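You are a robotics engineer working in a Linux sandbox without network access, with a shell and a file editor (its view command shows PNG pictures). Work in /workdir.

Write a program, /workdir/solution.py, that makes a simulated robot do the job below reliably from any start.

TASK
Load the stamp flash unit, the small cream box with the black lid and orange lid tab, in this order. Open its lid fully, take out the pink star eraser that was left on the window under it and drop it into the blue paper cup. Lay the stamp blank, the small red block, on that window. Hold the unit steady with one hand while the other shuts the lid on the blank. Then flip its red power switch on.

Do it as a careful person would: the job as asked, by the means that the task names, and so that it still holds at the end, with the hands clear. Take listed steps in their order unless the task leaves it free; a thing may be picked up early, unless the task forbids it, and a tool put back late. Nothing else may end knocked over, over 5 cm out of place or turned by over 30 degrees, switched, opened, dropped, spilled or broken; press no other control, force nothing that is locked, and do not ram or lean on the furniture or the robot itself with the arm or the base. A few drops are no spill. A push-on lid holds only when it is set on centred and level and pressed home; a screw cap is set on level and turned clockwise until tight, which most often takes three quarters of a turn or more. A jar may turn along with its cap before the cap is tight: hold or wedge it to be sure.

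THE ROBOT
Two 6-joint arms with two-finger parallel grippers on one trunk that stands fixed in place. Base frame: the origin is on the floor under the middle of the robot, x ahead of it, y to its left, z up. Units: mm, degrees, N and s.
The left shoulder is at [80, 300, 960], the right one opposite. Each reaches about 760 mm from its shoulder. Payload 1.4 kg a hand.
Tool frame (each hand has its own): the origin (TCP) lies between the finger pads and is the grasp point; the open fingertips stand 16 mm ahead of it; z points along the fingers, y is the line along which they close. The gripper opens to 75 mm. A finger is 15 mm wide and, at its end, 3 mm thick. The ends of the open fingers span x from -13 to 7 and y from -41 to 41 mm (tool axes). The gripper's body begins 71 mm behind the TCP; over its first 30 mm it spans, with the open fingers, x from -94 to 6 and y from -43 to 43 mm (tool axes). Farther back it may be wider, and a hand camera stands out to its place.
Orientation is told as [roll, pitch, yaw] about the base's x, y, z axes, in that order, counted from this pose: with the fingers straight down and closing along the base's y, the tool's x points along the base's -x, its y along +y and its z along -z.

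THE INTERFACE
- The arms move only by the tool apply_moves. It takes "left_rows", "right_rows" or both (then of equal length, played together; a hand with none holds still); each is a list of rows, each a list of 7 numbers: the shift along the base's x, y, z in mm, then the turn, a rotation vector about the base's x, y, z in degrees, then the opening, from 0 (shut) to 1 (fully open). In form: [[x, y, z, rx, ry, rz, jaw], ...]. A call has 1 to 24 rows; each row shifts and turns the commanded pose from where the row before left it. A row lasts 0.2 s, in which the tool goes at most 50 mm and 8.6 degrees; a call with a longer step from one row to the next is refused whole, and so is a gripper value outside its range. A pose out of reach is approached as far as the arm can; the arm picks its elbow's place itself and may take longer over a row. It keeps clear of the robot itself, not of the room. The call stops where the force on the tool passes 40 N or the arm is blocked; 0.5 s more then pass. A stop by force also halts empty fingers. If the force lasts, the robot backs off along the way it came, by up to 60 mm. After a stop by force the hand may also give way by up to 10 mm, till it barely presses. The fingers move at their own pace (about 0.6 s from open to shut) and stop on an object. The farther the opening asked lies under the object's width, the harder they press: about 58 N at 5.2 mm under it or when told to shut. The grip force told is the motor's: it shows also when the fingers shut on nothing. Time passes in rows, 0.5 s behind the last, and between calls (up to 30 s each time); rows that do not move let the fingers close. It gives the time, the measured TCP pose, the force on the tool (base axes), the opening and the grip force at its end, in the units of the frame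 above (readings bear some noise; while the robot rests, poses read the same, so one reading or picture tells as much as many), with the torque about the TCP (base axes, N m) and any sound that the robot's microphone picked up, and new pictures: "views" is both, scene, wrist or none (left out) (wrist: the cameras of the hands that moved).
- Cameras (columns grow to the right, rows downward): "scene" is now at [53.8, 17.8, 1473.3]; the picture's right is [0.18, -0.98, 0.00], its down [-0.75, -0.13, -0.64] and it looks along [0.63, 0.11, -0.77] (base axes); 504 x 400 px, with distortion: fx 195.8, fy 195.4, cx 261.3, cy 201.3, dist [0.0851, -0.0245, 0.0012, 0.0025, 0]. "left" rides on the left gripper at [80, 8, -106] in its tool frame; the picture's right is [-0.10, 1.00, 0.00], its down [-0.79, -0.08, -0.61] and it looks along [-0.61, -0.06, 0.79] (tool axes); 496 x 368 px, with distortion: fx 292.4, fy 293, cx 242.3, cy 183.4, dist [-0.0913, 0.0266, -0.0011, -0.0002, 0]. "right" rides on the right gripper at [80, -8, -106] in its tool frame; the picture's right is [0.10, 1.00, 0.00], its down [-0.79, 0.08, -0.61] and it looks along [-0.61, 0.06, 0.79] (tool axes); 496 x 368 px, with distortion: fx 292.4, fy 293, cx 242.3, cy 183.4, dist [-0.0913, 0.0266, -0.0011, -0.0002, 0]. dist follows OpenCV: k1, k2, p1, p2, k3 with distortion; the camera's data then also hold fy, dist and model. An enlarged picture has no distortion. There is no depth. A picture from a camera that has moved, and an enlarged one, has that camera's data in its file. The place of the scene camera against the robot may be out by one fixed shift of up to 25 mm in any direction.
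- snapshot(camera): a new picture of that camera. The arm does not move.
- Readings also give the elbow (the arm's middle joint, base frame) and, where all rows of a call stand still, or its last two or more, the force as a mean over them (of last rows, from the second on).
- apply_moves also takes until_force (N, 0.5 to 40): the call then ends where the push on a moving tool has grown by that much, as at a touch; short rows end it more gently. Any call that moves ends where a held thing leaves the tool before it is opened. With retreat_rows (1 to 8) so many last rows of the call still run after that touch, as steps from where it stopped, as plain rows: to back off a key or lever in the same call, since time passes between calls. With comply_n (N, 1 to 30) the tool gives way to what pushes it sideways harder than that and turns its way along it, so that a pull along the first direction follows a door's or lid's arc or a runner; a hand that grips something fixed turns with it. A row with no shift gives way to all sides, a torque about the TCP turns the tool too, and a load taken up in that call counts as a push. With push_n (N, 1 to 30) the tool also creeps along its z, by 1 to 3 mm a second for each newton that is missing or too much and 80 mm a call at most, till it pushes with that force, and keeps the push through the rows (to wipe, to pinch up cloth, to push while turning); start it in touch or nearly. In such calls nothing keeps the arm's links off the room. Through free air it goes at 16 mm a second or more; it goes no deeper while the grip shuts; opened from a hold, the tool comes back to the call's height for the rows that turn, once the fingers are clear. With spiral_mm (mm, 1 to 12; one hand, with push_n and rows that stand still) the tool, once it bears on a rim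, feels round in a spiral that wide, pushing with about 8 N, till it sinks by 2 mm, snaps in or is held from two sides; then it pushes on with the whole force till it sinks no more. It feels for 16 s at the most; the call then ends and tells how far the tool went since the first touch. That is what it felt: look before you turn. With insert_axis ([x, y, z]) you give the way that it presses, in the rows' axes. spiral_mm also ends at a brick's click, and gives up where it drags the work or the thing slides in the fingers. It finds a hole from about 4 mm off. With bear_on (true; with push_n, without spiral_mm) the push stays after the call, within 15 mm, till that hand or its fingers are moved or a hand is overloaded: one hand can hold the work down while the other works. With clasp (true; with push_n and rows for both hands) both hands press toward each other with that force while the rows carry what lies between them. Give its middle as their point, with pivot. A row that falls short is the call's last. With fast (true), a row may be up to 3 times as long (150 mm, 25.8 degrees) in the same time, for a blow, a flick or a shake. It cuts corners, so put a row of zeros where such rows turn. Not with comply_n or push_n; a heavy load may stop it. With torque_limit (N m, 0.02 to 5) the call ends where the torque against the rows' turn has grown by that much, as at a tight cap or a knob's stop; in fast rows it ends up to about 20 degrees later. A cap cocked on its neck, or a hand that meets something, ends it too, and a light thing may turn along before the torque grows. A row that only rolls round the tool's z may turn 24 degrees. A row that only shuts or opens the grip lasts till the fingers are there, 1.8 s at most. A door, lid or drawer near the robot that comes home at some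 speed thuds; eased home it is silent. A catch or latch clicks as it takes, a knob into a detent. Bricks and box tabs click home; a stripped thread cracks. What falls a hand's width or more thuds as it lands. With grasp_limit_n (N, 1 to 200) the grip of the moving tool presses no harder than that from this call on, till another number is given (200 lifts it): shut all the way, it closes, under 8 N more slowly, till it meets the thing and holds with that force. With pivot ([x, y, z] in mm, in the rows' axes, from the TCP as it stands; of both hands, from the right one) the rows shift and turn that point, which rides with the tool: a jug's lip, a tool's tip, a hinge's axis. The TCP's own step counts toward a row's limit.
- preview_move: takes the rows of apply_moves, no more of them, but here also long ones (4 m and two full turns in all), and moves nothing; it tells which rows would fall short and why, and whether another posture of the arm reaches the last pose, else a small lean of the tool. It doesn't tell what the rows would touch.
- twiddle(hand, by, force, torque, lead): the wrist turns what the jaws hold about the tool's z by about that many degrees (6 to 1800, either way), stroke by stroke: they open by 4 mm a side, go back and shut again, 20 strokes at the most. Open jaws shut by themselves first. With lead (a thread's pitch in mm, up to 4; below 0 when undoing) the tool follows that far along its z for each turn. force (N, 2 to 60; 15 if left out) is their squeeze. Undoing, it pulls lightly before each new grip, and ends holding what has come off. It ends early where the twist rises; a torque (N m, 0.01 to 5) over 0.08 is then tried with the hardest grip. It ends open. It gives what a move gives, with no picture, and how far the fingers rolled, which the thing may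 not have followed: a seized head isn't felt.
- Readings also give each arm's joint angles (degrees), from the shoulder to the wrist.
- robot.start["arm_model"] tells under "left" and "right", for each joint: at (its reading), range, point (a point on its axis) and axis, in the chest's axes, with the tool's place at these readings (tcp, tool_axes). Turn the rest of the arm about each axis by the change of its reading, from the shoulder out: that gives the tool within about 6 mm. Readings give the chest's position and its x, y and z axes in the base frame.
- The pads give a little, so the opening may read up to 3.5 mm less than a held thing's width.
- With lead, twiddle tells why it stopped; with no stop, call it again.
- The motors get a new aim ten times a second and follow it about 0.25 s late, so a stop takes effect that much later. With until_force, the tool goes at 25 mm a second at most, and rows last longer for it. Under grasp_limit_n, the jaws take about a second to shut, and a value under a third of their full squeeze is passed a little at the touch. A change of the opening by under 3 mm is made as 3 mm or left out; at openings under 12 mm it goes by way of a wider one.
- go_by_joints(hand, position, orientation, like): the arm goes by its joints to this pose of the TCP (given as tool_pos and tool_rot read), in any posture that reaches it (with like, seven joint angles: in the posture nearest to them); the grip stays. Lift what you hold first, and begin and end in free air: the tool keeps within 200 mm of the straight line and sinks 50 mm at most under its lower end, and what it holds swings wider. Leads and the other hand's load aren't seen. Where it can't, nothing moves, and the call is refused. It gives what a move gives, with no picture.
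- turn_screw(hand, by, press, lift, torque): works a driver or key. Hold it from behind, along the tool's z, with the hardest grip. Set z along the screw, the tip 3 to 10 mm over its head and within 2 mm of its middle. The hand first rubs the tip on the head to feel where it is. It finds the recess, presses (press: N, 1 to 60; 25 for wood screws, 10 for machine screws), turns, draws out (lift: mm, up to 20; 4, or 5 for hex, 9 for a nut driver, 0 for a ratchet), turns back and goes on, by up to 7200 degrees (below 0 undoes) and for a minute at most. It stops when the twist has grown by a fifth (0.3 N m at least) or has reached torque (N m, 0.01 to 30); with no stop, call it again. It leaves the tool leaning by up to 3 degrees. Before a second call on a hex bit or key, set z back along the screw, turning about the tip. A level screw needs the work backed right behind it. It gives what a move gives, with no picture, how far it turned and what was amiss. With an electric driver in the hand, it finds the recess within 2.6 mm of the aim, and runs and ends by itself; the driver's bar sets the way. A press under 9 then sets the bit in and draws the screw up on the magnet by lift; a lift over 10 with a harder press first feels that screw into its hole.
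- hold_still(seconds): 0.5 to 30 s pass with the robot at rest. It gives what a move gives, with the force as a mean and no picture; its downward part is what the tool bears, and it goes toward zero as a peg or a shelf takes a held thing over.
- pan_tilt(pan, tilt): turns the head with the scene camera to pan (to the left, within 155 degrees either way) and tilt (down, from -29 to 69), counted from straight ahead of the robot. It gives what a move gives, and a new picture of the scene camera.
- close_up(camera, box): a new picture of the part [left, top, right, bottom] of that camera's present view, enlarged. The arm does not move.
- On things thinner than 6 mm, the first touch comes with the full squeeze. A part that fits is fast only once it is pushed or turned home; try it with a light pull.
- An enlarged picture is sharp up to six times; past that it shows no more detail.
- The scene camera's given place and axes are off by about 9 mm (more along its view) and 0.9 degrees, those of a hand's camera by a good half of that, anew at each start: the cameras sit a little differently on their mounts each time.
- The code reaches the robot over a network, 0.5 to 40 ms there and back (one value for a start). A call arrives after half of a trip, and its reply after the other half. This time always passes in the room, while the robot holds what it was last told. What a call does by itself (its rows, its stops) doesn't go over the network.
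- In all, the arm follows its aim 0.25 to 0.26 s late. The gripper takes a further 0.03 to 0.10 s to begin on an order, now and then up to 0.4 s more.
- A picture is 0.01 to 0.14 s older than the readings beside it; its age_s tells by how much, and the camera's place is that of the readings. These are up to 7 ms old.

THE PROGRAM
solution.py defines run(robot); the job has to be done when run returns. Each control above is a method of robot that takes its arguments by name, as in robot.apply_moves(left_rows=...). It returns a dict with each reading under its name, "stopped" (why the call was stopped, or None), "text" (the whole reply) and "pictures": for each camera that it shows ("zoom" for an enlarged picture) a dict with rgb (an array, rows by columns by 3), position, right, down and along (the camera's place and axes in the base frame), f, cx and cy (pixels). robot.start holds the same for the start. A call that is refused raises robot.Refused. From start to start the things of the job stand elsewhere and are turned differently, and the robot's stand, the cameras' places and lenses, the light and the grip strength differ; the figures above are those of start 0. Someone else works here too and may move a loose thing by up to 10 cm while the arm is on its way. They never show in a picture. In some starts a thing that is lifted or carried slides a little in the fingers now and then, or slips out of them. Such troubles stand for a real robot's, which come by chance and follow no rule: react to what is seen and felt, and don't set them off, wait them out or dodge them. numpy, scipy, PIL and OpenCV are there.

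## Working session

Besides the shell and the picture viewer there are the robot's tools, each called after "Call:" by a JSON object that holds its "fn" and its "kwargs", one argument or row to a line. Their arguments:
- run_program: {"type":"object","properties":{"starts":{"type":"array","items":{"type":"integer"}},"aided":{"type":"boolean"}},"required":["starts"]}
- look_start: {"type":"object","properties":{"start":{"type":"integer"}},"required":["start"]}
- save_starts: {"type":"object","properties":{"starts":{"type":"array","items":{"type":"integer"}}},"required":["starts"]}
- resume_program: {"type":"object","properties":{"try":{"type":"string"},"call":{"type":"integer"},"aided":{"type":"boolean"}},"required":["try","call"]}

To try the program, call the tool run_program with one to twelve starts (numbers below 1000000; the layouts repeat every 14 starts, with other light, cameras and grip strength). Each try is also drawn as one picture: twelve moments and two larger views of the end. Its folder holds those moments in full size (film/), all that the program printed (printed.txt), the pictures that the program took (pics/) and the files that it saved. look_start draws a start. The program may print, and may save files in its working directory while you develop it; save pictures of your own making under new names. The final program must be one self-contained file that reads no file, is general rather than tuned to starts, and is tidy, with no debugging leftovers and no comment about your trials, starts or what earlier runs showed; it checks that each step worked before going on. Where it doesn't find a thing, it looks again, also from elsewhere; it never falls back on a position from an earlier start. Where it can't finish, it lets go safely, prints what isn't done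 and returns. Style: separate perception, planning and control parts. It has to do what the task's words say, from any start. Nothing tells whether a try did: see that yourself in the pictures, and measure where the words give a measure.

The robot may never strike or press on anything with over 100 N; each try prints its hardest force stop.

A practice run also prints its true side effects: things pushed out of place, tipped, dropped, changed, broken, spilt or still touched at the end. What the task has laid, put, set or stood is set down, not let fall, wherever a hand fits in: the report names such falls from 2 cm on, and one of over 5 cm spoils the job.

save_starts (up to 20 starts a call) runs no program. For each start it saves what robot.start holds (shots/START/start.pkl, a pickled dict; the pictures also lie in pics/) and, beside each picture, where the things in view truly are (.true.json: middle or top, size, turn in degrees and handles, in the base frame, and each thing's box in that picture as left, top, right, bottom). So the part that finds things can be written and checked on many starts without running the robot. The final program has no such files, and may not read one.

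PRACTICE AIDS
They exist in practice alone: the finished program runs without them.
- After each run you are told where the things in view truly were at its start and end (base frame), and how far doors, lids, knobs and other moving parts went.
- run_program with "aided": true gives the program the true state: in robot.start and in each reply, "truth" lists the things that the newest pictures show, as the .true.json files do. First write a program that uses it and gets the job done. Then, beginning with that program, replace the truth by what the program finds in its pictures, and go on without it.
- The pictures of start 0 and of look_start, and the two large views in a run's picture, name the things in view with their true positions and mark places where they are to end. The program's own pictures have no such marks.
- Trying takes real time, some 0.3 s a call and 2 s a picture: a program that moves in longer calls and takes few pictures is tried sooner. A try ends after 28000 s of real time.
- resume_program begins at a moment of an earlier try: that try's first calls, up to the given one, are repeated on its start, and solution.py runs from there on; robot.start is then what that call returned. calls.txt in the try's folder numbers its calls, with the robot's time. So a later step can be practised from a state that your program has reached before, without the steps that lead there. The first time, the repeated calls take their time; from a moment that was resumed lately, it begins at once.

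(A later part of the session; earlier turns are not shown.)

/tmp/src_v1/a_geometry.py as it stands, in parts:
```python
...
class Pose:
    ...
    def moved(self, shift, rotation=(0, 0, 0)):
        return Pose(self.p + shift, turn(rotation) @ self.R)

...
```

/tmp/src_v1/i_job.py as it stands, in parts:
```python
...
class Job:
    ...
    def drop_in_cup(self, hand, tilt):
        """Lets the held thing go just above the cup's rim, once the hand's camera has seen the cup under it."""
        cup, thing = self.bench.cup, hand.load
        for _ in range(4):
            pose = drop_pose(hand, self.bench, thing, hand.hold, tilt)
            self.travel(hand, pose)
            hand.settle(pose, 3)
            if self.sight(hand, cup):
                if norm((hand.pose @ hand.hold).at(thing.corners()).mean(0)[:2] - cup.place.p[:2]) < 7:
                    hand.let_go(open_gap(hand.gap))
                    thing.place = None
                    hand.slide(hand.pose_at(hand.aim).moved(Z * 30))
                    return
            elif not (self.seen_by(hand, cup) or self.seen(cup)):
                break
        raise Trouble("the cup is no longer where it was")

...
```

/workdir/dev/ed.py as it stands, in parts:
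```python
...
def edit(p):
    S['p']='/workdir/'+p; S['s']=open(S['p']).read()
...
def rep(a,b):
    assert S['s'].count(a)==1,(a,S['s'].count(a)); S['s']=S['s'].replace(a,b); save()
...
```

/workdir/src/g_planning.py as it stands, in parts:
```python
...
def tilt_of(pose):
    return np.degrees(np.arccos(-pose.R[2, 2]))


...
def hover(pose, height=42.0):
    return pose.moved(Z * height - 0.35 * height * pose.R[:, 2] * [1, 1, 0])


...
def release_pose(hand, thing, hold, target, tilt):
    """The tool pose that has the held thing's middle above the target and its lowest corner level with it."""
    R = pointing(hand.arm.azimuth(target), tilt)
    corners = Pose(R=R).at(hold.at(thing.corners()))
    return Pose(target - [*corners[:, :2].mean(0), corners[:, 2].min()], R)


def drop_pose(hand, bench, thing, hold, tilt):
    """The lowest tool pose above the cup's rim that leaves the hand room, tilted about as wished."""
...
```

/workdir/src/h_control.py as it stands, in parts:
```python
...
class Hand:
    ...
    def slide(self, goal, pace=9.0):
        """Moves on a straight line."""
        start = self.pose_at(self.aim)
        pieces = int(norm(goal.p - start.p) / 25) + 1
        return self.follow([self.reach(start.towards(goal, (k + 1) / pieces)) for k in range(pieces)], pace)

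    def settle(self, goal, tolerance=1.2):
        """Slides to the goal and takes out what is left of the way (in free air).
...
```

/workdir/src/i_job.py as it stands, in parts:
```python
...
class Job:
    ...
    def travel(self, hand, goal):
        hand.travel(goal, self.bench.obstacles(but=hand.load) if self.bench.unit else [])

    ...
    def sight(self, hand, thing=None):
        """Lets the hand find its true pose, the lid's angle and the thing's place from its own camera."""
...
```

```bash
cd /workdir; cat src/i_job.py
```

```text
# ======================================================================================================
# Control: the steps of the job
# ======================================================================================================

ATTEMPTS = 5
HOLD_FORCE, FLIP_FORCE = 8.0, 18.0
LEAD_FORCE = 0.28  # N for each degree by which the command runs ahead of the lid


class Job:
    """Each step begins by looking at how things stand, so that it can be tried again after a mishap."""

    def __init__(self, robot):
        self.rig, self.bench, self.attempt = Rig(robot), Bench(), 0
        self.head, self.hands = Head(self.rig), [Hand(self.rig, side) for side in SIDES]

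    # ---- getting about

    def travel(self, hand, goal):
        hand.travel(goal, self.bench.obstacles(but=hand.load) if self.bench.unit else [])

    def park(self, hand):
        if not hand.parked:
            side = SIDES[hand.side]
            self.travel(hand, Pose((360, side * 400, 1080), pointing(side * 18, 45)))
            hand.set_gap(FULL_GAP)
            hand.parked = True

    def clear_hands(self):
        """Puts back what a hand still holds, draws the hands away from what they touch, and parks them."""
        for hand in self.hands:
            if hand.load:
                self.set_down(hand, hand.load.place.p, tilt_of(hand.pose))
            if self.bench.unit and clearance(hand.hull(), hand.pose, self.bench.obstacles()) < 8:
                hand.slide(hand.pose)
                hand.let_go(min(hand.gap + 8, FULL_GAP))
                hand.slide(drawn_back(hand.pose, 55))
            self.park(hand)

    # ---- looking

    def look_round(self, search):
        """Tries the search with the head as it is, then turned other ways."""
        for aim in sorted(Head.AIMS, key=lambda other: other != self.head.aim):
            if aim != self.head.aim:
                self.head.turn_to(aim)
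                if self.bench.unit:
                    self.head.align(self.bench)
            if search():
                return True
        return False

    def check_unit(self):
        """Parks the hands and sees where the unit stands, and how far its lid is open."""
        bench, before = self.bench, self.bench.unit
        self.clear_hands()
        angles = (bench.lid, 0, LID_OPEN, *range(12, 90, 15))
        if not self.look_round(lambda: fit_unit(self.head.enlarge(before.at(Z * 110), 280), bench, angles)):
            raise Trouble("lost sight of the unit")
        if norm(bench.unit.p - before.p) > 5:
            for hand in self.hands:
                hand.doubt_bias()

    def switch_is_on(self):
        self.check_unit()
        if not self.look_round(lambda: fit_lever(self.head.enlarge(self.bench.unit.at(SWITCH), 70), self.bench)):
            raise Trouble("the switch is not seen")
        return self.bench.lever > LEVER_ON - 5

    def seen(self, thing):
        return locate(thing, self.bench, self.head.look(), self.head.enlarge)

    def seen_by(self, hand, thing):
        view = hand.in_room(hand.look())
        return locate(thing, self.bench, view, lambda point, radius: view)

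    def find(self, thing):
        """Looks for a loose thing with the head, then with each hand's camera from above the bench."""
        if self.look_round(lambda: self.seen(thing)):
            return
        for hand in self.hands:
            self.orient(hand)
            beside = self.bench.unit.p + [-70, SIDES[hand.side] * 170, 0]
            self.travel(hand, plan_peek(hand, self.bench, beside, 60))
            found = self.seen_by(hand, thing)
            self.park(hand)
            if found:
                return
        raise Trouble(f"the {thing.name} was not found")

    def sight(self, hand, thing=None):
        """Lets the hand find its true pose, the lid's angle and the thing's place from its own camera."""
        bench, view = self.bench, hand.look()
        if hand.load:
            hand.see_hold(view)
        others = [part for part in bench.loose(but=thing) if not hand.load or hand.load.name not in part.name]

        def parts(x):
            return bench.fixture(bench.lid + x[0]) + blinds(others) + (thing.parts(x[1:]) if thing else [])

        def matches(fit):
            return (thing.share(fit) if thing else max(fit.share(), fit.share(*BOLD_PARTS) - 0.1)) > 0.55

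        x = hand.fix(view, parts, [1.5, 4, 4, 4], matches)
        if x is not None:
            bench.lid = bench.lid + x[0]
            if thing:
                thing.place = thing.shifted(x[1:])
        return x is not None

    def orient(self, hand):
        """Shows the hand the unit from a safe distance."""
        self.travel(hand, plan_outlook(hand, self.bench))
        if not self.sight(hand):
            hand.doubt_bias()
            if not self.sight(hand):
                raise Trouble(f"the {hand.side} hand does not see the unit where it was")

    # ---- loose things

    def take(self, thing, target):
        """Picks the thing up in a grasp that can bring it to the target."""
        hand = plan_grasp(self.hands, self.bench, thing, target).hand
        self.orient(hand)
        grasp = plan_grasp([hand], self.bench, thing, target)
        approach = thing.place.inverse() @ grasp.pose
        self.travel(hand, hover(grasp.pose, 60))
        for height in (60, 28):
            hand.settle(hover(thing.place @ approach, height), 4)
            if not self.sight(hand, thing):
                raise Trouble(f"the {thing.name} is no longer where it was")
        hand.opening = open_gap(grasp.width)
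        hand.settle((thing.place @ approach).moved(Z * 6))
        hand.slide(thing.place @ approach, 5)
        hand.set_gap(0)
        if not 0.6 * grasp.width < hand.gap < grasp.width + 6:
            raise Trouble(f"the fingers did not close on the {thing.name}")
        hand.note_load(thing)
        hand.expect_no(hand.slide(hover(hand.pose_at(hand.aim), 30)))
        return grasp

    def set_down(self, hand, target, tilt):
        """Lowers the held thing onto the target until it touches, and lets go."""
        thing = hand.load
        self.travel(hand, hover(release_pose(hand, thing, hand.hold, target, tilt), 28))
        self.sight(hand)
        pose = release_pose(hand, thing, hand.hold, target, tilt)
        hand.settle(pose.moved(Z * 6), 2)
        hand.slide(pose.moved(Z * -5), 4)
        frame = pose @ hand.hold @ thing.rest.inverse()
        hand.let_go(open_gap(hand.gap))
        thing.place = Pose(target, turn(Z * frame.yaw))
        hand.slide(hover(pose, 45))

    def drop_in_cup(self, hand, tilt):
        """Lets the held thing go just above the cup's rim, once the hand's camera has seen the cup under it."""
        cup, thing = self.bench.cup, hand.load
        for _ in range(4):
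            self.travel(hand, hover(drop_pose(hand, self.bench, thing, hand.hold, tilt), 45))
            if self.sight(hand, cup):
                hand.settle(drop_pose(hand, self.bench, thing, hand.hold, tilt), 3)
                if self.sight(hand, cup) and norm(hand.load_middle()[:2] - cup.place.p[:2]) < 8:
                    hand.let_go(open_gap(hand.gap))
                    thing.place = None
                    hand.slide(hand.pose_at(hand.aim).moved(Z * 30))
                    return
            elif not (self.seen(cup) or self.seen_by(hand, cup)):
                break
        raise Trouble("the cup is no longer where it was")

    def eraser_is_in_cup(self):
        cup = self.bench.cup
        self.find(cup)
        if pink_in_cup(self.head.enlarge(cup.place.at(Z * 50), 110), cup):
            return True
        hand = min(self.hands, key=lambda other: norm(other.arm.points[0] - cup.place.p))
        self.travel(hand, plan_peek(hand, self.bench, cup.place.at(Z * 30), 70))
        view, seen_cup = hand.in_room(hand.look()), copy.copy(cup)
        fit_thing(view, self.bench, seen_cup, cup.place.p)
        self.park(hand)
        return pink_in_cup(view, seen_cup)

    # ---- the lid

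    def fork_lid(self, hand, edge):
        """Slips the fingers astride the lid's side edge."""
        bench = self.bench
        hand.opening = loose_fork_gap(bench.lid)
        self.travel(hand, fork_pose(hand, bench.unit, edge, bench.lid, -40))
        if not self.sight(hand) and bench.lid < 15:
            raise Trouble("the lid is no longer where it was")
        hand.settle(fork_pose(hand, bench.unit, edge, bench.lid, -12))
        hand.settle(fork_pose(hand, bench.unit, edge, bench.lid, FORK_DEPTH), 3)
        hand.set_gap(FORK_GAP)

    def swing_lid(self, hand, edge, goal, press, watch=lambda: None):
        """Turns the lid to its end and presses it there. The command leads as far as the lid's resistance needs."""
        unit, way = self.bench.unit, 1 if goal else -1
        command, angle, lag = self.bench.lid, self.bench.lid, 0.0
        while way * (command - angle) < 18 / LEAD_FORCE:
            if way * (goal - angle) > 6:
                lag = max(way * (command - angle), 0)
            elif way * (command - goal) >= lag + press / LEAD_FORCE:
                break
            command += way * 7
            on_arc = np.clip(np.clip(command, angle - 18, angle + 18), -3, LID_OPEN + 4)
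            force = lid_frame(unit, angle).R[:, 2] * (command - on_arc) * LEAD_FORCE
            landing = not goal and 0 < angle < 17
            hand.push(fork_pose(hand, unit, edge, on_arc, FORK_DEPTH), force, 2.0 if landing else 8.0)
            angle = fork_angle(unit, hand.pose)
            watch()
        self.bench.lid = float(np.clip(angle - 2 * way, 0, LID_OPEN))

    def unfork_lid(self, hand, edge):
        bench = self.bench
        hand.slide(fork_pose(hand, bench.unit, edge, bench.lid, FORK_DEPTH), 12)
        hand.set_gap(loose_fork_gap(bench.lid))
        hand.settle(fork_pose(hand, bench.unit, edge, bench.lid, FORK_DEPTH), 3)
        hand.slide(fork_pose(hand, bench.unit, edge, bench.lid, -40))

    def bear_down(self, hand, pose):
        """Keeps the shut fingers pressed on the unit's top."""
        if hand.read("ft_force")[2] < HOLD_FORCE / 4:
            hand.anchor(np.zeros(6))
            hand.expect_no(hand.push(pose, -Z * HOLD_FORCE, 8.0))
        if norm(hand.pose.p - pose.p) > 14:
            raise Trouble("the holding hand is not on the unit")

    # ---- the steps

    def survey(self):
        for hand in self.hands:
            if hand.pose.p[2] < USUAL_BENCH_HEIGHT + 80:
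                hand.slide(hand.pose.moved(Z * 85), 30)
            self.park(hand)
            hand.calibrate_mount()

        def unit_found():
            self.bench.unit = self.head.find_unit()
            return self.bench.unit is not None

        if not self.look_round(unit_found):
            raise Trouble("the unit was not found")
        self.bench.eraser.place = self.bench.unit @ Pose(WINDOW)
        self.find(self.bench.cup)
        self.find(self.bench.blank)

    def open_lid(self):
        self.check_unit()
        if self.bench.lid < LID_OPEN - 2.5:
            hand, edge = plan_fork(self.hands, self.bench)
            self.orient(hand)
            self.fork_lid(hand, edge)
            self.swing_lid(hand, edge, LID_OPEN, 2 + 2 * self.attempt)
            self.unfork_lid(hand, edge)
            self.check_unit()
        if self.bench.lid < LID_OPEN - 2.5:
            raise Trouble(f"the lid is open by {self.bench.lid:.0f} degrees only")

    def bin_eraser(self):
        bench = self.bench
        self.open_lid()
        if self.attempt and not self.seen(bench.eraser) and self.eraser_is_in_cup():
            return
        self.find(bench.cup)
        self.find(bench.eraser)
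        mouth = bench.cup.place.at(Z * (CUP_HEIGHT + 20))
        if not can_carry(self.hands, bench, bench.eraser, mouth):
            stopover = bench.unit.at((-15, -55, UNIT_TOP))
            grasp = self.take(bench.eraser, stopover)
            self.set_down(grasp.hand, stopover, grasp.release_tilt)
            self.clear_hands()
            self.find(bench.eraser)
        grasp = self.take(bench.eraser, mouth)
        self.drop_in_cup(grasp.hand, grasp.release_tilt)
        self.clear_hands()
        if not self.eraser_is_in_cup():
            raise Trouble("the eraser is not seen in the cup")

    def lay_blank(self):
        bench, blank = self.bench, self.bench.blank
        self.open_lid()
        self.find(blank)
        if not on_window(bench, blank):
            grasp = self.take(blank, bench.unit.at(WINDOW))
            self.set_down(grasp.hand, bench.unit.at(WINDOW), grasp.release_tilt)
            self.clear_hands()
            self.find(blank)
        if not on_window(bench, blank) or blank.rest is not blank.rests[0]:
            raise Trouble("the blank does not lie flat on the window")

    def shut_lid(self):
        bench = self.bench
        self.check_unit()
        hand, edge = plan_fork(self.hands, bench)
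        helper, = (other for other in self.hands if other is not hand)
        self.orient(hand)
        self.fork_lid(hand, edge)
        self.orient(helper)
        rest = plan_hold(helper, bench, hand, edge)
        self.travel(helper, hover(rest, 35))
        self.sight(helper)
        helper.set_gap(0)
        helper.settle(rest.moved(Z * 5), 2)
        helper.expect_no(helper.push(rest, -Z * HOLD_FORCE, 8.0))
        self.bear_down(helper, rest)
        self.swing_lid(hand, edge, 0, 5 + 2 * self.attempt, lambda: self.bear_down(helper, rest))
        self.unfork_lid(hand, edge)
        helper.slide(hover(rest, 45), 12)
        self.check_unit()
        if bench.lid > 1.5:
            raise Trouble(f"the lid stands open by {bench.lid:.0f} degrees")

    def switch_on(self):
        """Squeezes the lever up between one finger under it and the other on the unit's top."""
        if self.switch_is_on():
            return
        self.find(self.bench.cup)
        hand, pose = plan_flip(self.hands, self.bench)
        self.orient(hand)
        self.travel(hand, drawn_back(pose, 50))
        self.sight(hand)
        hand.settle(drawn_back(pose, 28), 3)
        if not self.sight(hand):
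            raise Trouble("the switch is no longer where it was")
        hand.settle(pose)
        up, clicks = pose.R[:, 1] * np.sign(pose.R[2, 1]), self.rig.clicks
        for gap in (60, 54, 48, 44, 40):
            if self.rig.clicks == clicks:
                hand.slide(pose.moved(up * (64 - gap) / 2))
                hand.set_gap(gap, FLIP_FORCE + 10 * self.attempt)
        hand.set_gap(FULL_GAP)
        hand.slide(drawn_back(pose.moved(up * 5), 50))
        if not self.switch_is_on():
            raise Trouble("the switch is still off")

    def carry_out(self, step):
        for self.attempt in range(ATTEMPTS):
            try:
                return step()
            except Trouble as trouble:
                print(f"{step.__name__}: {trouble}")
                if self.attempt == ATTEMPTS - 1:
                    raise


def run(robot):
    job = Job(robot)
    steps = [("find the things", job.survey), ("open the lid", job.open_lid),
             ("drop the eraser into the cup", job.bin_eraser), ("lay the blank on the window", job.lay_blank),
             ("shut the lid", job.shut_lid), ("switch the unit on", job.switch_on)]
    for index, (_, step) in enumerate(steps):
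        try:
            job.carry_out(step)
        except Trouble:
            print("Not done: " + "; ".join(name for name, _ in steps[index:]))
            job.clear_hands()
            return
    print("Done: the eraser is in the cup, the blank lies under the shut lid, and the unit is on.")
```

```bash
cd /workdir/dev; cat ed.py build.sh n.sh; cat rec.py; ls ../runs
```

```text
S={}
def edit(p):
    S['p']='/workdir/'+p; S['s']=open(S['p']).read()
def save(): open(S['p'],'w').write(S['s'])
def rep(a,b):
    assert S['s'].count(a)==1,(a,S['s'].count(a)); S['s']=S['s'].replace(a,b); save()
def between(a,b,new):
    s=S['s']; assert s.count(a)==1,(a,s.count(a)); i=s.index(a); j=s.index(b,i); S['s']=s[:i]+new+s[j:]; save()
#!/bin/bash
cd /workdir
if [ "$1" = final ]; then cat src/[a-z]_*.py > solution.py; else cat src/[a-z]_*.py $1 dev/rec.py > solution.py; fi
python3 -c "import ast;ast.parse(open('/workdir/solution.py').read())" && wc -l solution.py
#!/bin/bash
# n.sh run from to : compact notes
awk -v a=$2 -v b=$3 '{n=substr($1,2)+0; if(n>=a&&n<=b)print}' /workdir/runs/$1/notes.txt | sed 's/  */ /g; s/\[ /[/g; s/np.float64//g' | grep -v "${4:-ZZZ}" | cut -c1-${W:-190}


# ---- development recorder (not part of the final program)
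import pickle as _pickle, traceback as _tb
np.set_printoptions(suppress=True, precision=1, linewidth=220)
class _Rec:
    def __init__(s, robot):
        s._r=robot; s.start=robot.start; s.Refused=robot.Refused; s.log=[('start',{},robot.start)]; s.T={}; s._t(robot.start)
    def _t(s,r):
        for t in r.get('truth',[]): s.T[t['name']]=t
    def __getattr__(s,n):
        f=getattr(s._r,n)
        def g(**k):
            r=f(**k); s.log.append((n,k,r)); s._t(r)
            odd={a:b for a,b in r.items() if (a=='stopped' and b) or 'hand' in a or 'sound' in a or 'hear' in a or 'micro' in a}
            if odd: note('   !',str(odd)[:200])
            return r
        return g
_notes=[]; _rec=None; _job=None
def note(*a): _notes.append(f'[{len(_rec.log)-1}] '+' '.join(f'{x:.2f}' if isinstance(x,(float,np.floating)) else str(x) for x in a))
def _draw(view,parts,name):
    im=view.rgb.copy(); o=Outline(view,parts,3)
    for p,s in zip(o.pixels,view.shows(o.pixels)): cv2.circle(im,tuple(np.round(p).astype(int)),0,(0,255,0) if s else (255,0,255),-1)
    cv2.imwrite(f'd{len(_rec.log)-1:03d}_{name}.png',im[...,::-1])
def _wrap(owner,name,after=None,before=None):
    f=owner[name] if isinstance(owner,dict) else getattr(owner,name)
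    def g(*a,**k):
        pre=before(*a,**k) if before else None
        r=f(*a,**k)
        if after: after(r,pre,*a,**k)
        return r
    g.__name__=name
    owner.__setitem__(name,g) if isinstance(owner,dict) else setattr(owner,name,g)
_U=lambda p:_job.bench.unit.local(p) if _job.bench.unit else p
_V=lambda p:p@_job.bench.unit.R if _job.bench.unit else p
def _init(r,pre,job,robot):
    global _job; _job=job
_wrap(Job,'__init__',_init)
for _n in 'survey open_lid bin_eraser lay_blank shut_lid switch_on take set_down drop_in_cup eraser_is_in_cup fork_lid swing_lid unfork_lid'.split():
    _wrap(Job,_n,None,lambda job,*a,_n=_n,**k:note('==',_n,job.attempt,'t',job.rig.state['time']))
_fits=[]
_wrap(Fit,'__init__',lambda r,pre,f,*a,**k:_fits.append(f) or _fits.__delitem__(slice(0,-3)))
def _sh(f): return f'share {f.share():.2f} '+' '.join(f'{k[:3]}{a}/{b}' for k,(a,b) in f.matched.items())
def _fix(r,pre,h,view,parts,*a):
    f=_fits[-1]; note('  fix',h.side,'OK' if r is not None else 'FAIL',_U(h.pose.p),'d',_V(h.pose.p-pre.p),turn_between(pre.R,h.pose.R),'x',f.x[9:],_sh(f))
    x=f.x.copy(); x[:9]*=r is None; v,p=f.model(np.linalg.lstsq(f.root,x,rcond=None)[0]); _draw(v,p+(h.load.shape(h.pose@h.hold) if h.load else []),'fix')
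_wrap(Hand,'fix',_fix,lambda h,*a:h.pose)
_wrap(Hand,'calibrate_mount',lambda r,pre,h:note('  mount',h.side,_fits[-1].x,_fits[-1].share()))
_wrap(Hand,'see_hold',lambda r,pre,h,v:note('  hold',_fits[-1].x,_sh(_fits[-1])))
_wrap(Hand,'settle',lambda r,pre,h,g,*a:note('  settle',h.side,_U(g.p),'err',_V(h.pose.p-g.p),turn_between(g.R,h.pose.R),'n',len(_rec.log)-pre),lambda *a:len(_rec.log))
_wrap(Hand,'push',lambda r,pre,h,g,F,*a:note('  push',h.side,'F',_V(F),'lag',_V(h.pose.p-g.p),'rot',_V(turn_between(g.R,h.pose.R)),'ft',_V(h.read('ft_force')),'ang %.1f'%fork_angle(_job.bench.unit,h.pose),'gap',h.gap))
_wrap(Hand,'set_gap',lambda r,pre,h,g,*a,**k:note('  gap',h.side,float(g),h.gap,float(h.read('grasp_force'))))
_wrap(Head,'find_unit',lambda r,pre,h:note('  unit',r and (r.p,round(r.yaw,1)),h.error,_sh(_fits[-1])))
def _fu(r,pre,view,b,*a): note('  fit_unit',r,b.unit.p,b.unit.yaw,'lid',float(b.lid),b.lever,_sh(_fits[-1])); _draw(view,b.fixture(),'unit')
_wrap(globals(),'fit_unit',_fu)
def _ft(r,pre,view,b,t,spot):
    note('  thing',t.name,r,*((t.place.p,'u',_U(t.place.p),round(t.place.yaw),t.rests.index(t.rest)) if r else (spot,)))
    _draw(view,t.parts() if r else [],t.name) if r else None
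_wrap(globals(),'fit_thing',_ft)
_wrap(globals(),'fit_lever',lambda r,pre,v,b:note('  lever',r,float(b.lever),[round(f.share('lever'),2) for f in _fits]))
_wrap(Job,'bear_down',lambda r,pre,j,h,p:note('  bear',h.read('ft_force'),_V(h.pose.p-p.p)))
_wrap(Hand,'travel',lambda r,pre,h,g,o:note('  travel',h.side,'err',h.pose.p-g.p))
_wrap(globals(),'pink_in_cup',lambda r,pre,*a:note('  pink',r))
_wrap(globals(),'plan_grasp',lambda r,pre,*a:note('  grasp',r.hand.side,'tilt',tilt_of(r.pose),'w',r.width,'rel',r.release_tilt))
_run=run
def run(robot):
    global _rec
    _rec=_Rec(robot)
    import builtins
    globals()['print']=lambda *a:(note('PRINT',*a),builtins.print(*a))
    try: _run(_rec)
    except Exception: note(_tb.format_exc()); raise
    finally:
        _pickle.dump(_rec.log,open('log.pkl','wb')); open('notes.txt','w').write('\n'.join(_notes)+'\n')
002_start1
003_start0
004_start0
005_start0
005_start7
006_start0
007_start11
007_start2
007_start6
008_start0
009_start1
009_start3
010_start0
010_start1
010_start3
010_start6
```

```bash
cd /workdir/dev; cat > /tmp/e.py <<'EOF'
from ed import *
edit('src/i_job.py')
rep('''        self.travel(hand, hover(release_pose(hand, thing, hand.hold, target, tilt), 28))
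        self.sight(hand)
        pose = release_pose(hand, thing, hand.hold, target, tilt)
        hand.settle(pose.moved(Z * 6), 2)
        hand.slide(pose.moved(Z * -5), 4)
''','''        pose = release_pose(hand, thing, hand.hold, target, tilt)
        eye_height = (pose @ hand.mount).p[2] - target[2]
        self.travel(hand, hover(pose, max(30, 50 - eye_height)))
        self.sight(hand)
        pose = release_pose(hand, thing, hand.hold, target, tilt)
        hand.settle(pose.moved(Z * 8), 2)
        hand.slide(pose.moved(Z * -8), 4)
''')
rep('''            self.travel(hand, hover(drop_pose(hand, self.bench, thing, hand.hold, tilt), 45))
''','''            pose = drop_pose(hand, self.bench, thing, hand.hold, tilt)
            self.travel(hand, hover(pose, np.interp(tilt_of(pose), (45, 70), (45, 22))))
''')
EOF
python3 /tmp/e.py && ./build.sh
```

```text
Traceback (most recent call last):
  File "/tmp/e.py", line 1, in <module>
    from ed import *
ModuleNotFoundError: No module named 'ed'
```

Call:
{"fn": "run_program", "kwargs": {
  "starts": [2,4,5,6,7],
  "aided": true
}}

```text
start 2: the program ran to its end; ended at 307 s after 192 calls; force stops 0; side effects: none; picture: runs/011_start2/film.png
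truly, at the start (base frame, mm): flash unit lid middle [633.0, -37.0, 991.0], turned to -0.0 degrees (shut 0.0, open 100.0); treat cup middle [476.0, -292.0, 915.0], turned -103.0 degrees; stamp blank middle [477.0, 172.0, 891.0], turned -12.0 degrees; stamp flash unit middle [620.0, -50.0, 931.0], turned -45.0 degrees; stamp flash unit power switch middle [497.0, -74.0, 916.0], turned to -0.0 degrees (shut 0.0, open 48.0); sign pouch middle [470.0, 400.0, 881.0], turned -91.0 degrees; sign pouch middle [474.0, 394.0, 882.0], turned -93.0 degrees; bunting flag middle [475.0, -420.0, 880.0], its own corners [[410.0, -365.0, 880.0], [410.0, -475.0, 880.0], [540.0, -475.0, 880.0], [540.0, -365.0, 880.0]], 100% lying open; mini notebook drawer middle [581.0, 318.0, 759.0], slid to 0.0 (shut 0.0, open 315.0); heat bench ribbon spool drawer middle [581.0, -348.0, 759.0], slid to 0.0 (shut 0.0, open 315.0); laminator power switch middle [580.0, 425.0, 934.0], turned to -0.0 degrees (shut 0.0, open 48.0); bar tack machine sew button middle [582.0, -490.0, 934.0], slid to -0.0 (shut 0.0, open 3.0); stamp flash unit flash button middle [624.0, -145.0, 964.0], slid to -0.0 (shut 0.0, open 3.0); presser foot middle [660.0, -326.0, 995.0], slid to 30.0 (shut 0.0, open 30.0); bar tack machine power switch middle [587.0, -570.0, 984.0], turned to -0.0 degrees (shut 0.0, open 48.0); laminator middle [710.0, 390.0, 960.0], turned -90.0 degrees
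truly, at the end (base frame, mm): flash unit lid middle [633.0, -37.0, 992.0], turned to 0.2 degrees (shut 0.0, open 100.0); treat cup middle [476.0, -292.0, 915.0], turned -103.0 degrees; stamp flash unit middle [620.0, -50.0, 931.0], turned -45.0 degrees; stamp flash unit power switch middle [498.0, -73.0, 928.0], turned to 48.0 degrees (shut 0.0, open 48.0); bunting flag middle [475.0, -420.0, 880.0], its own corners [[410.0, -365.0, 880.0], [410.0, -475.0, 880.0], [540.0, -475.0, 880.0], [540.0, -365.0, 880.0]], 100% lying open; sign pouch middle [470.0, 400.0, 881.0], turned -91.0 degrees; sign pouch middle [474.0, 394.0, 882.0], turned -93.0 degrees; laminator power switch middle [580.0, 425.0, 934.0], turned to -0.0 degrees (shut 0.0, open 48.0); bar tack machine sew button middle [582.0, -490.0, 934.0], slid to -0.0 (shut 0.0, open 3.0); bar tack machine power switch middle [587.0, -570.0, 984.0], turned to -0.0 degrees (shut 0.0, open 48.0); tacker needle bar middle [650.0, -355.0, 1026.0], slid to -0.0 (shut 0.0, open 40.0); thread reel middle [650.0, -490.0, 1154.0], turned -90.0 degrees; presser foot middle [660.0, -326.0, 995.0], slid to 30.0 (shut 0.0, open 30.0); tacker handwheel middle [650.0, -623.0, 1085.0], turned to 0.0 degrees (shut 0.0, open 360.0); laminator middle [710.0, 390.0, 960.0], turned -90.0 degrees; stamp flash unit flash button middle [624.0, -145.0, 964.0], slid to -0.0 (shut 0.0, open 3.0)
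truly, parts that move: flash unit lid turns from 0 (shut) to 100 (open) degrees: -0 at the start, -0 to 100 on the way, 0.2 at the end; stamp flash unit power switch turns from 0 (shut) to 48 (open) degrees: -0 at the start, -0 to 48 on the way, 48 at the end; mini notebook drawer slides from 0 (shut) to 315 (open) mm: 0 at the start, 0 to 0 on the way, 0 at the end; heat bench ribbon spool drawer slides from 0 (shut) to 315 (open) mm: 0 at the start, 0 to 0 on the way, 0 at the end; laminator power switch turns from 0 (shut) to 48 (open) degrees: -0 at the start, -0 to -0 on the way, -0 at the end; bar tack machine sew button slides from 0 (shut) to 3 (open) mm: -0 at the start, -0 to -0 on the way, -0 at the end; stamp flash unit flash button slides from 0 (shut) to 3 (open) mm: -0 at the start, -0 to -0 on the way, -0 at the end; presser foot slides from 0 (shut) to 30 (open) mm: 30 at the start, 30 to 30 on the way, 30 at the end
Done: the eraser is in the cup, the blank lies under the shut lid, and the unit is on.

start 4: the program ran to its end; ended at 326 s after 203 calls; force stops 0; side effects: none; picture: runs/011_start4/film.png
truly, at the start (base frame, mm): flash unit lid middle [733.0, 63.0, 991.0], turned to -0.0 degrees (shut 0.0, open 100.0); treat cup middle [567.0, -211.0, 915.0], turned 147.0 degrees; stamp blank middle [595.0, 232.0, 891.0], turned -72.0 degrees; stamp flash unit middle [720.0, 50.0, 931.0], turned -45.0 degrees; stamp flash unit power switch middle [597.0, 26.0, 916.0], turned to -0.0 degrees (shut 0.0, open 48.0); bunting flag middle [575.0, -320.0, 880.0], its own corners [[510.0, -265.0, 880.0], [510.0, -375.0, 880.0], [640.0, -375.0, 880.0], [640.0, -265.0, 880.0]], 100% lying open; sign pouch middle [574.0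, 494.0, 882.0], turned -93.0 degrees; sign pouch middle [570.0, 500.0, 881.0], turned -91.0 degrees; heat bench ribbon spool drawer middle [681.0, -248.0, 759.0], slid to 0.0 (shut 0.0, open 315.0); mini notebook drawer middle [681.0, 418.0, 759.0], slid to 0.0 (shut 0.0, open 315.0); bar tack machine power switch middle [687.0, -470.0, 984.0], turned to -0.0 degrees (shut 0.0, open 48.0); laminator power switch middle [680.0, 525.0, 934.0], turned to -0.0 degrees (shut 0.0, open 48.0); presser foot middle [760.0, -226.0, 995.0], slid to 30.0 (shut 0.0, open 30.0); stamp flash unit flash button middle [724.0, -45.0, 964.0], slid to -0.0 (shut 0.0, open 3.0)
truly, at the end (base frame, mm): flash unit lid middle [733.0, 63.0, 992.0], turned to 0.3 degrees (shut 0.0, open 100.0); treat cup middle [567.0, -211.0, 915.0], turned 147.0 degrees; stamp flash unit middle [720.0, 50.0, 931.0], turned -45.0 degrees; stamp flash unit power switch middle [598.0, 27.0, 928.0], turned to 48.0 degrees (shut 0.0, open 48.0); sign pouch middle [574.0, 494.0, 882.0], turned -93.0 degrees; sign pouch middle [570.0, 500.0, 881.0], turned -91.0 degrees; bunting flag middle [575.0, -320.0, 880.0], its own corners [[510.0, -265.0, 880.0], [510.0, -375.0, 880.0], [640.0, -375.0, 880.0], [640.0, -265.0, 880.0]], 100% lying open; bar tack machine power switch middle [687.0, -470.0, 984.0], turned to -0.0 degrees (shut 0.0, open 48.0); bar tack machine sew button middle [682.0, -390.0, 934.0], slid to -0.0 (shut 0.0, open 3.0); laminator power switch middle [680.0, 525.0, 934.0], turned to -0.0 degrees (shut 0.0, open 48.0); thread reel middle [750.0, -390.0, 1154.0], turned -90.0 degrees; tacker handwheel middle [750.0, -523.0, 1085.0], turned to 0.0 degrees (shut 0.0, open 360.0); tacker needle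 bar middle [750.0, -255.0, 1026.0], slid to -0.0 (shut 0.0, open 40.0); presser foot middle [760.0, -226.0, 995.0], slid to 30.0 (shut 0.0, open 30.0); mini notebook drawer middle [681.0, 418.0, 759.0], slid to 0.0 (shut 0.0, open 315.0)
truly, parts that move: flash unit lid turns from 0 (shut) to 100 (open) degrees: -0 at the start, -0 to 100 on the way, 0.3 at the end; stamp flash unit power switch turns from 0 (shut) to 48 (open) degrees: -0 at the start, -0 to 48 on the way, 48 at the end; heat bench ribbon spool drawer slides from 0 (shut) to 315 (open) mm: 0 at the start, 0 to 0 on the way, 0 at the end; mini notebook drawer slides from 0 (shut) to 315 (open) mm: 0 at the start, 0 to 0 on the way, 0 at the end; bar tack machine power switch turns from 0 (shut) to 48 (open) degrees: -0 at the start, -0 to -0 on the way, -0 at the end; laminator power switch turns from 0 (shut) to 48 (open) degrees: -0 at the start, -0 to -0 on the way, -0 at the end; presser foot slides from 0 (shut) to 30 (open) mm: 30 at the start, 30 to 30 on the way, 30 at the end; stamp flash unit flash button slides from 0 (shut) to 3 (open) mm: -0 at the start, -0 to -0 on the way, -0 at the end
lay_blank: the blank is no longer where it was
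Done: the eraser is in the cup, the blank lies under the shut lid, and the unit is on.

start 5: the program ran to its end; ended at 292 s after 184 calls; force stops 0; side effects: none; picture: runs/011_start5/film.png
truly, at the start (base frame, mm): flash unit lid middle [633.0, -87.0, 991.0], turned to -0.0 degrees (shut 0.0, open 100.0); treat cup middle [473.0, -353.0, 915.0], turned 45.0 degrees; stamp blank middle [479.0, 183.0, 891.0], turned 119.0 degrees; stamp flash unit middle [620.0, -100.0, 931.0], turned -45.0 degrees; stamp flash unit power switch middle [497.0, -124.0, 916.0], turned to -0.0 degrees (shut 0.0, open 48.0); sign pouch middle [470.0, 350.0, 881.0], turned -91.0 degrees; sign pouch middle [474.0, 344.0, 882.0], turned -93.0 degrees; bunting flag middle [475.0, -470.0, 880.0], its own corners [[410.0, -415.0, 880.0], [410.0, -525.0, 880.0], [540.0, -525.0, 880.0], [540.0, -415.0, 880.0]], 100% lying open; laminator power switch middle [580.0, 375.0, 934.0], turned to -0.0 degrees (shut 0.0, open 48.0); mini notebook drawer middle [581.0, 268.0, 759.0], slid to 0.0 (shut 0.0, open 315.0); heat bench ribbon spool drawer middle [581.0, -398.0, 759.0], slid to 0.0 (shut 0.0, open 315.0); stamp flash unit flash button middle [624.0, -195.0, 964.0], slid to -0.0 (shut 0.0, open 3.0); bar tack machine sew button middle [582.0, -540.0, 934.0], slid to -0.0 (shut 0.0, open 3.0); presser foot middle [660.0, -376.0, 995.0], slid to 30.0 (shut 0.0, open 30.0); laminator middle [710.0, 340.0, 960.0], turned -90.0 degrees; bar tack machine power switch middle [587.0, -620.0, 984.0], turned to -0.0 degrees (shut 0.0, open 48.0)
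truly, at the end (base frame, mm): flash unit lid middle [633.0, -87.0, 992.0], turned to 0.2 degrees (shut 0.0, open 100.0); treat cup middle [473.0, -353.0, 915.0], turned 45.0 degrees; stamp blank middle [626.0, -100.0, 971.0], turned 142.0 degrees; stamp flash unit middle [620.0, -100.0, 931.0], turned -45.0 degrees; stamp flash unit power switch middle [497.0, -124.0, 928.0], turned to 47.5 degrees (shut 0.0, open 48.0); sign pouch middle [470.0, 350.0, 881.0], turned -91.0 degrees; sign pouch middle [474.0, 344.0, 882.0], turned -93.0 degrees; bunting flag middle [475.0, -470.0, 880.0], its own corners [[410.0, -415.0, 880.0], [410.0, -525.0, 880.0], [540.0, -525.0, 880.0], [540.0, -415.0, 880.0]], 100% lying open; laminator power switch middle [580.0, 375.0, 934.0], turned to -0.0 degrees (shut 0.0, open 48.0); tacker needle bar middle [650.0, -405.0, 1026.0], slid to -0.0 (shut 0.0, open 40.0); presser foot middle [660.0, -376.0, 995.0], slid to 30.0 (shut 0.0, open 30.0); bar tack machine sew button middle [582.0, -540.0, 934.0], slid to -0.0 (shut 0.0, open 3.0); stamp flash unit flash button middle [624.0, -195.0, 964.0], slid to -0.0 (shut 0.0, open 3.0); thread reel middle [650.0, -540.0, 1154.0], turned -90.0 degrees; bar tack machine power switch middle [587.0, -620.0, 984.0], turned to -0.0 degrees (shut 0.0, open 48.0); laminator middle [710.0, 340.0, 960.0], turned -90.0 degrees
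truly, parts that move: flash unit lid turns from 0 (shut) to 100 (open) degrees: -0 at the start, -0 to 100 on the way, 0.2 at the end; stamp flash unit power switch turns from 0 (shut) to 48 (open) degrees: -0 at the start, -0 to 47.5 on the way, 47.5 at the end; laminator power switch turns from 0 (shut) to 48 (open) degrees: -0 at the start, -0 to -0 on the way, -0 at the end; mini notebook drawer slides from 0 (shut) to 315 (open) mm: 0 at the start, 0 to 0 on the way, 0 at the end; heat bench ribbon spool drawer slides from 0 (shut) to 315 (open) mm: 0 at the start, 0 to 0 on the way, 0 at the end; stamp flash unit flash button slides from 0 (shut) to 3 (open) mm: -0 at the start, -0 to -0 on the way, -0 at the end; bar tack machine sew button slides from 0 (shut) to 3 (open) mm: -0 at the start, -0 to -0 on the way, -0 at the end; presser foot slides from 0 (shut) to 30 (open) mm: 30 at the start, 30 to 30 on the way, 30 at the end
Done: the eraser is in the cup, the blank lies under the shut lid, and the unit is on.

start 6: the program ran to its end; ended at 323 s after 206 calls; force stops 0; side effects: none; picture: runs/011_start6/film.png
truly, at the start (base frame, mm): flash unit lid middle [683.0, -87.0, 991.0], turned to -0.0 degrees (shut 0.0, open 100.0); treat cup middle [510.0, -348.0, 915.0], turned 73.0 degrees; stamp blank middle [534.0, 76.0, 891.0], turned -30.0 degrees; stamp flash unit middle [670.0, -100.0, 931.0], turned -45.0 degrees; stamp flash unit power switch middle [547.0, -124.0, 916.0], turned to -0.0 degrees (shut 0.0, open 48.0); sign pouch middle [520.0, 350.0, 881.0], turned -91.0 degrees; sign pouch middle [524.0, 344.0, 882.0], turned -93.0 degrees; mini notebook drawer middle [631.0, 268.0, 759.0], slid to 0.0 (shut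 0.0, open 315.0); bunting flag middle [525.0, -470.0, 880.0], its own corners [[460.0, -415.0, 880.0], [460.0, -525.0, 880.0], [590.0, -525.0, 880.0], [590.0, -415.0, 880.0]], 100% lying open; heat bench ribbon spool drawer middle [631.0, -398.0, 759.0], slid to 0.0 (shut 0.0, open 315.0); laminator middle [760.0, 340.0, 960.0], turned -90.0 degrees; stamp flash unit flash button middle [674.0, -195.0, 964.0], slid to -0.0 (shut 0.0, open 3.0); presser foot middle [710.0, -376.0, 995.0], slid to 30.0 (shut 0.0, open 30.0)
truly, at the end (base frame, mm): flash unit lid middle [683.0, -87.0, 992.0], turned to 0.3 degrees (shut 0.0, open 100.0); treat cup middle [511.0, -348.0, 915.0], turned 73.0 degrees; stamp blank middle [678.0, -96.0, 971.0], turned -71.0 degrees; stamp flash unit middle [670.0, -100.0, 931.0], turned -45.0 degrees; stamp flash unit power switch middle [547.0, -123.0, 928.0], turned to 48.0 degrees (shut 0.0, open 48.0); sign pouch middle [520.0, 350.0, 881.0], turned -91.0 degrees; sign pouch middle [524.0, 344.0, 882.0], turned -93.0 degrees; bunting flag middle [525.0, -470.0, 880.0], its own corners [[460.0, -415.0, 880.0], [460.0, -525.0, 880.0], [590.0, -525.0, 880.0], [590.0, -415.0, 880.0]], 100% lying open; laminator power switch middle [630.0, 375.0, 934.0], turned to -0.0 degrees (shut 0.0, open 48.0); bar tack machine sew button middle [632.0, -540.0, 934.0], slid to -0.0 (shut 0.0, open 3.0); tacker needle bar middle [700.0, -405.0, 1026.0], slid to -0.0 (shut 0.0, open 40.0); presser foot middle [710.0, -376.0, 995.0], slid to 30.0 (shut 0.0, open 30.0); bar tack machine power switch middle [637.0, -620.0, 984.0], turned to -0.0 degrees (shut 0.0, open 48.0); thread reel middle [700.0, -540.0, 1154.0], turned -90.0 degrees; stamp flash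 unit flash button middle [674.0, -195.0, 964.0], slid to -0.0 (shut 0.0, open 3.0); heat bench ribbon spool drawer middle [631.0, -398.0, 759.0], slid to 0.0 (shut 0.0, open 315.0)
truly, parts that move: flash unit lid turns from 0 (shut) to 100 (open) degrees: -0 at the start, -0 to 100 on the way, 0.3 at the end; stamp flash unit power switch turns from 0 (shut) to 48 (open) degrees: -0 at the start, -0 to 48 on the way, 48 at the end; mini notebook drawer slides from 0 (shut) to 315 (open) mm: 0 at the start, 0 to 0 on the way, 0 at the end; heat bench ribbon spool drawer slides from 0 (shut) to 315 (open) mm: 0 at the start, 0 to 0 on the way, 0 at the end; stamp flash unit flash button slides from 0 (shut) to 3 (open) mm: -0 at the start, -0 to -0 on the way, -0 at the end; presser foot slides from 0 (shut) to 30 (open) mm: 30 at the start, 30 to 30 on the way, 30 at the end; laminator power switch turns from 0 (shut) to 48 (open) degrees: -0 at the start, -0 to -0 on the way, -0 at the end; bar tack machine power switch turns from 0 (shut) to 48 (open) degrees: -0 at the start, -0 to -0 on the way, -0 at the end
bin_eraser: the right hand did not get to its place
Done: the eraser is in the cup, the blank lies under the shut lid, and the unit is on.

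start 7: the program ran to its end; ended at 301 s after 188 calls; force stops 0; side effects: none; picture: runs/011_start7/film.png
truly, at the start (base frame, mm): flash unit lid middle [683.0, -37.0, 991.0], turned to -0.0 degrees (shut 0.0, open 100.0); treat cup middle [564.0, -260.0, 915.0], turned 105.0 degrees; stamp blank middle [598.0, 137.0, 891.0], turned -36.0 degrees; stamp flash unit middle [670.0, -50.0, 931.0], turned -45.0 degrees; stamp flash unit power switch middle [547.0, -74.0, 916.0], turned to -0.0 degrees (shut 0.0, open 48.0); sign pouch middle [524.0, 394.0, 882.0], turned -93.0 degrees; sign pouch middle [520.0, 400.0, 881.0], turned -91.0 degrees; bunting flag middle [525.0, -420.0, 880.0], its own corners [[460.0, -365.0, 880.0], [460.0, -475.0, 880.0], [590.0, -475.0, 880.0], [590.0, -365.0, 880.0]], 100% lying open; mini notebook drawer middle [631.0, 318.0, 759.0], slid to 0.0 (shut 0.0, open 315.0); heat bench ribbon spool drawer middle [631.0, -348.0, 759.0], slid to 0.0 (shut 0.0, open 315.0); stamp flash unit flash button middle [674.0, -145.0, 964.0], slid to -0.0 (shut 0.0, open 3.0); presser foot middle [710.0, -326.0, 995.0], slid to 30.0 (shut 0.0, open 30.0); bar tack machine power switch middle [637.0, -570.0, 984.0], turned to -0.0 degrees (shut 0.0, open 48.0); laminator middle [760.0, 390.0, 960.0], turned -90.0 degrees; thread reel middle [700.0, -490.0, 1154.0], turned -90.0 degrees
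truly, at the end (base frame, mm): flash unit lid middle [683.0, -37.0, 992.0], turned to 0.2 degrees (shut 0.0, open 100.0); treat cup middle [564.0, -260.0, 915.0], turned 105.0 degrees; stamp flash unit middle [670.0, -50.0, 931.0], turned -45.0 degrees; stamp flash unit power switch middle [547.0, -74.0, 928.0], turned to 47.6 degrees (shut 0.0, open 48.0); sign pouch middle [520.0, 400.0, 881.0], turned -91.0 degrees; sign pouch middle [524.0, 394.0, 882.0], turned -93.0 degrees; bunting flag middle [525.0, -420.0, 880.0], its own corners [[460.0, -365.0, 880.0], [460.0, -475.0, 880.0], [590.0, -475.0, 880.0], [590.0, -365.0, 880.0]], 100% lying open; laminator power switch middle [630.0, 425.0, 934.0], turned to -0.0 degrees (shut 0.0, open 48.0); bar tack machine sew button middle [632.0, -490.0, 934.0], slid to -0.0 (shut 0.0, open 3.0); bar tack machine power switch middle [637.0, -570.0, 984.0], turned to -0.0 degrees (shut 0.0, open 48.0); thread reel middle [700.0, -490.0, 1154.0], turned -90.0 degrees; presser foot middle [710.0, -326.0, 995.0], slid to 30.0 (shut 0.0, open 30.0); tacker handwheel middle [700.0, -623.0, 1085.0], turned to 0.0 degrees (shut 0.0, open 360.0); heat bench ribbon spool drawer middle [631.0, -348.0, 759.0], slid to 0.0 (shut 0.0, open 315.0); mini notebook drawer middle [631.0, 318.0, 759.0], slid to 0.0 (shut 0.0, open 315.0); stamp flash unit flash button middle [674.0, -145.0, 964.0], slid to -0.0 (shut 0.0, open 3.0)
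truly, parts that move: flash unit lid turns from 0 (shut) to 100 (open) degrees: -0 at the start, -0 to 100 on the way, 0.2 at the end; stamp flash unit power switch turns from 0 (shut) to 48 (open) degrees: -0 at the start, -0 to 47.6 on the way, 47.6 at the end; mini notebook drawer slides from 0 (shut) to 315 (open) mm: 0 at the start, 0 to 0 on the way, 0 at the end; heat bench ribbon spool drawer slides from 0 (shut) to 315 (open) mm: 0 at the start, 0 to 0 on the way, 0 at the end; stamp flash unit flash button slides from 0 (shut) to 3 (open) mm: -0 at the start, -0 to -0 on the way, -0 at the end; presser foot slides from 0 (shut) to 30 (open) mm: 30 at the start, 30 to 30 on the way, 30 at the end; bar tack machine power switch turns from 0 (shut) to 48 (open) degrees: -0 at the start, -0 to -0 on the way, -0 at the end; laminator power switch turns from 0 (shut) to 48 (open) degrees: -0 at the start, -0 to -0 on the way, -0 at the end
Done: the eraser is in the cup, the blank lies under the shut lid, and the unit is on.
```

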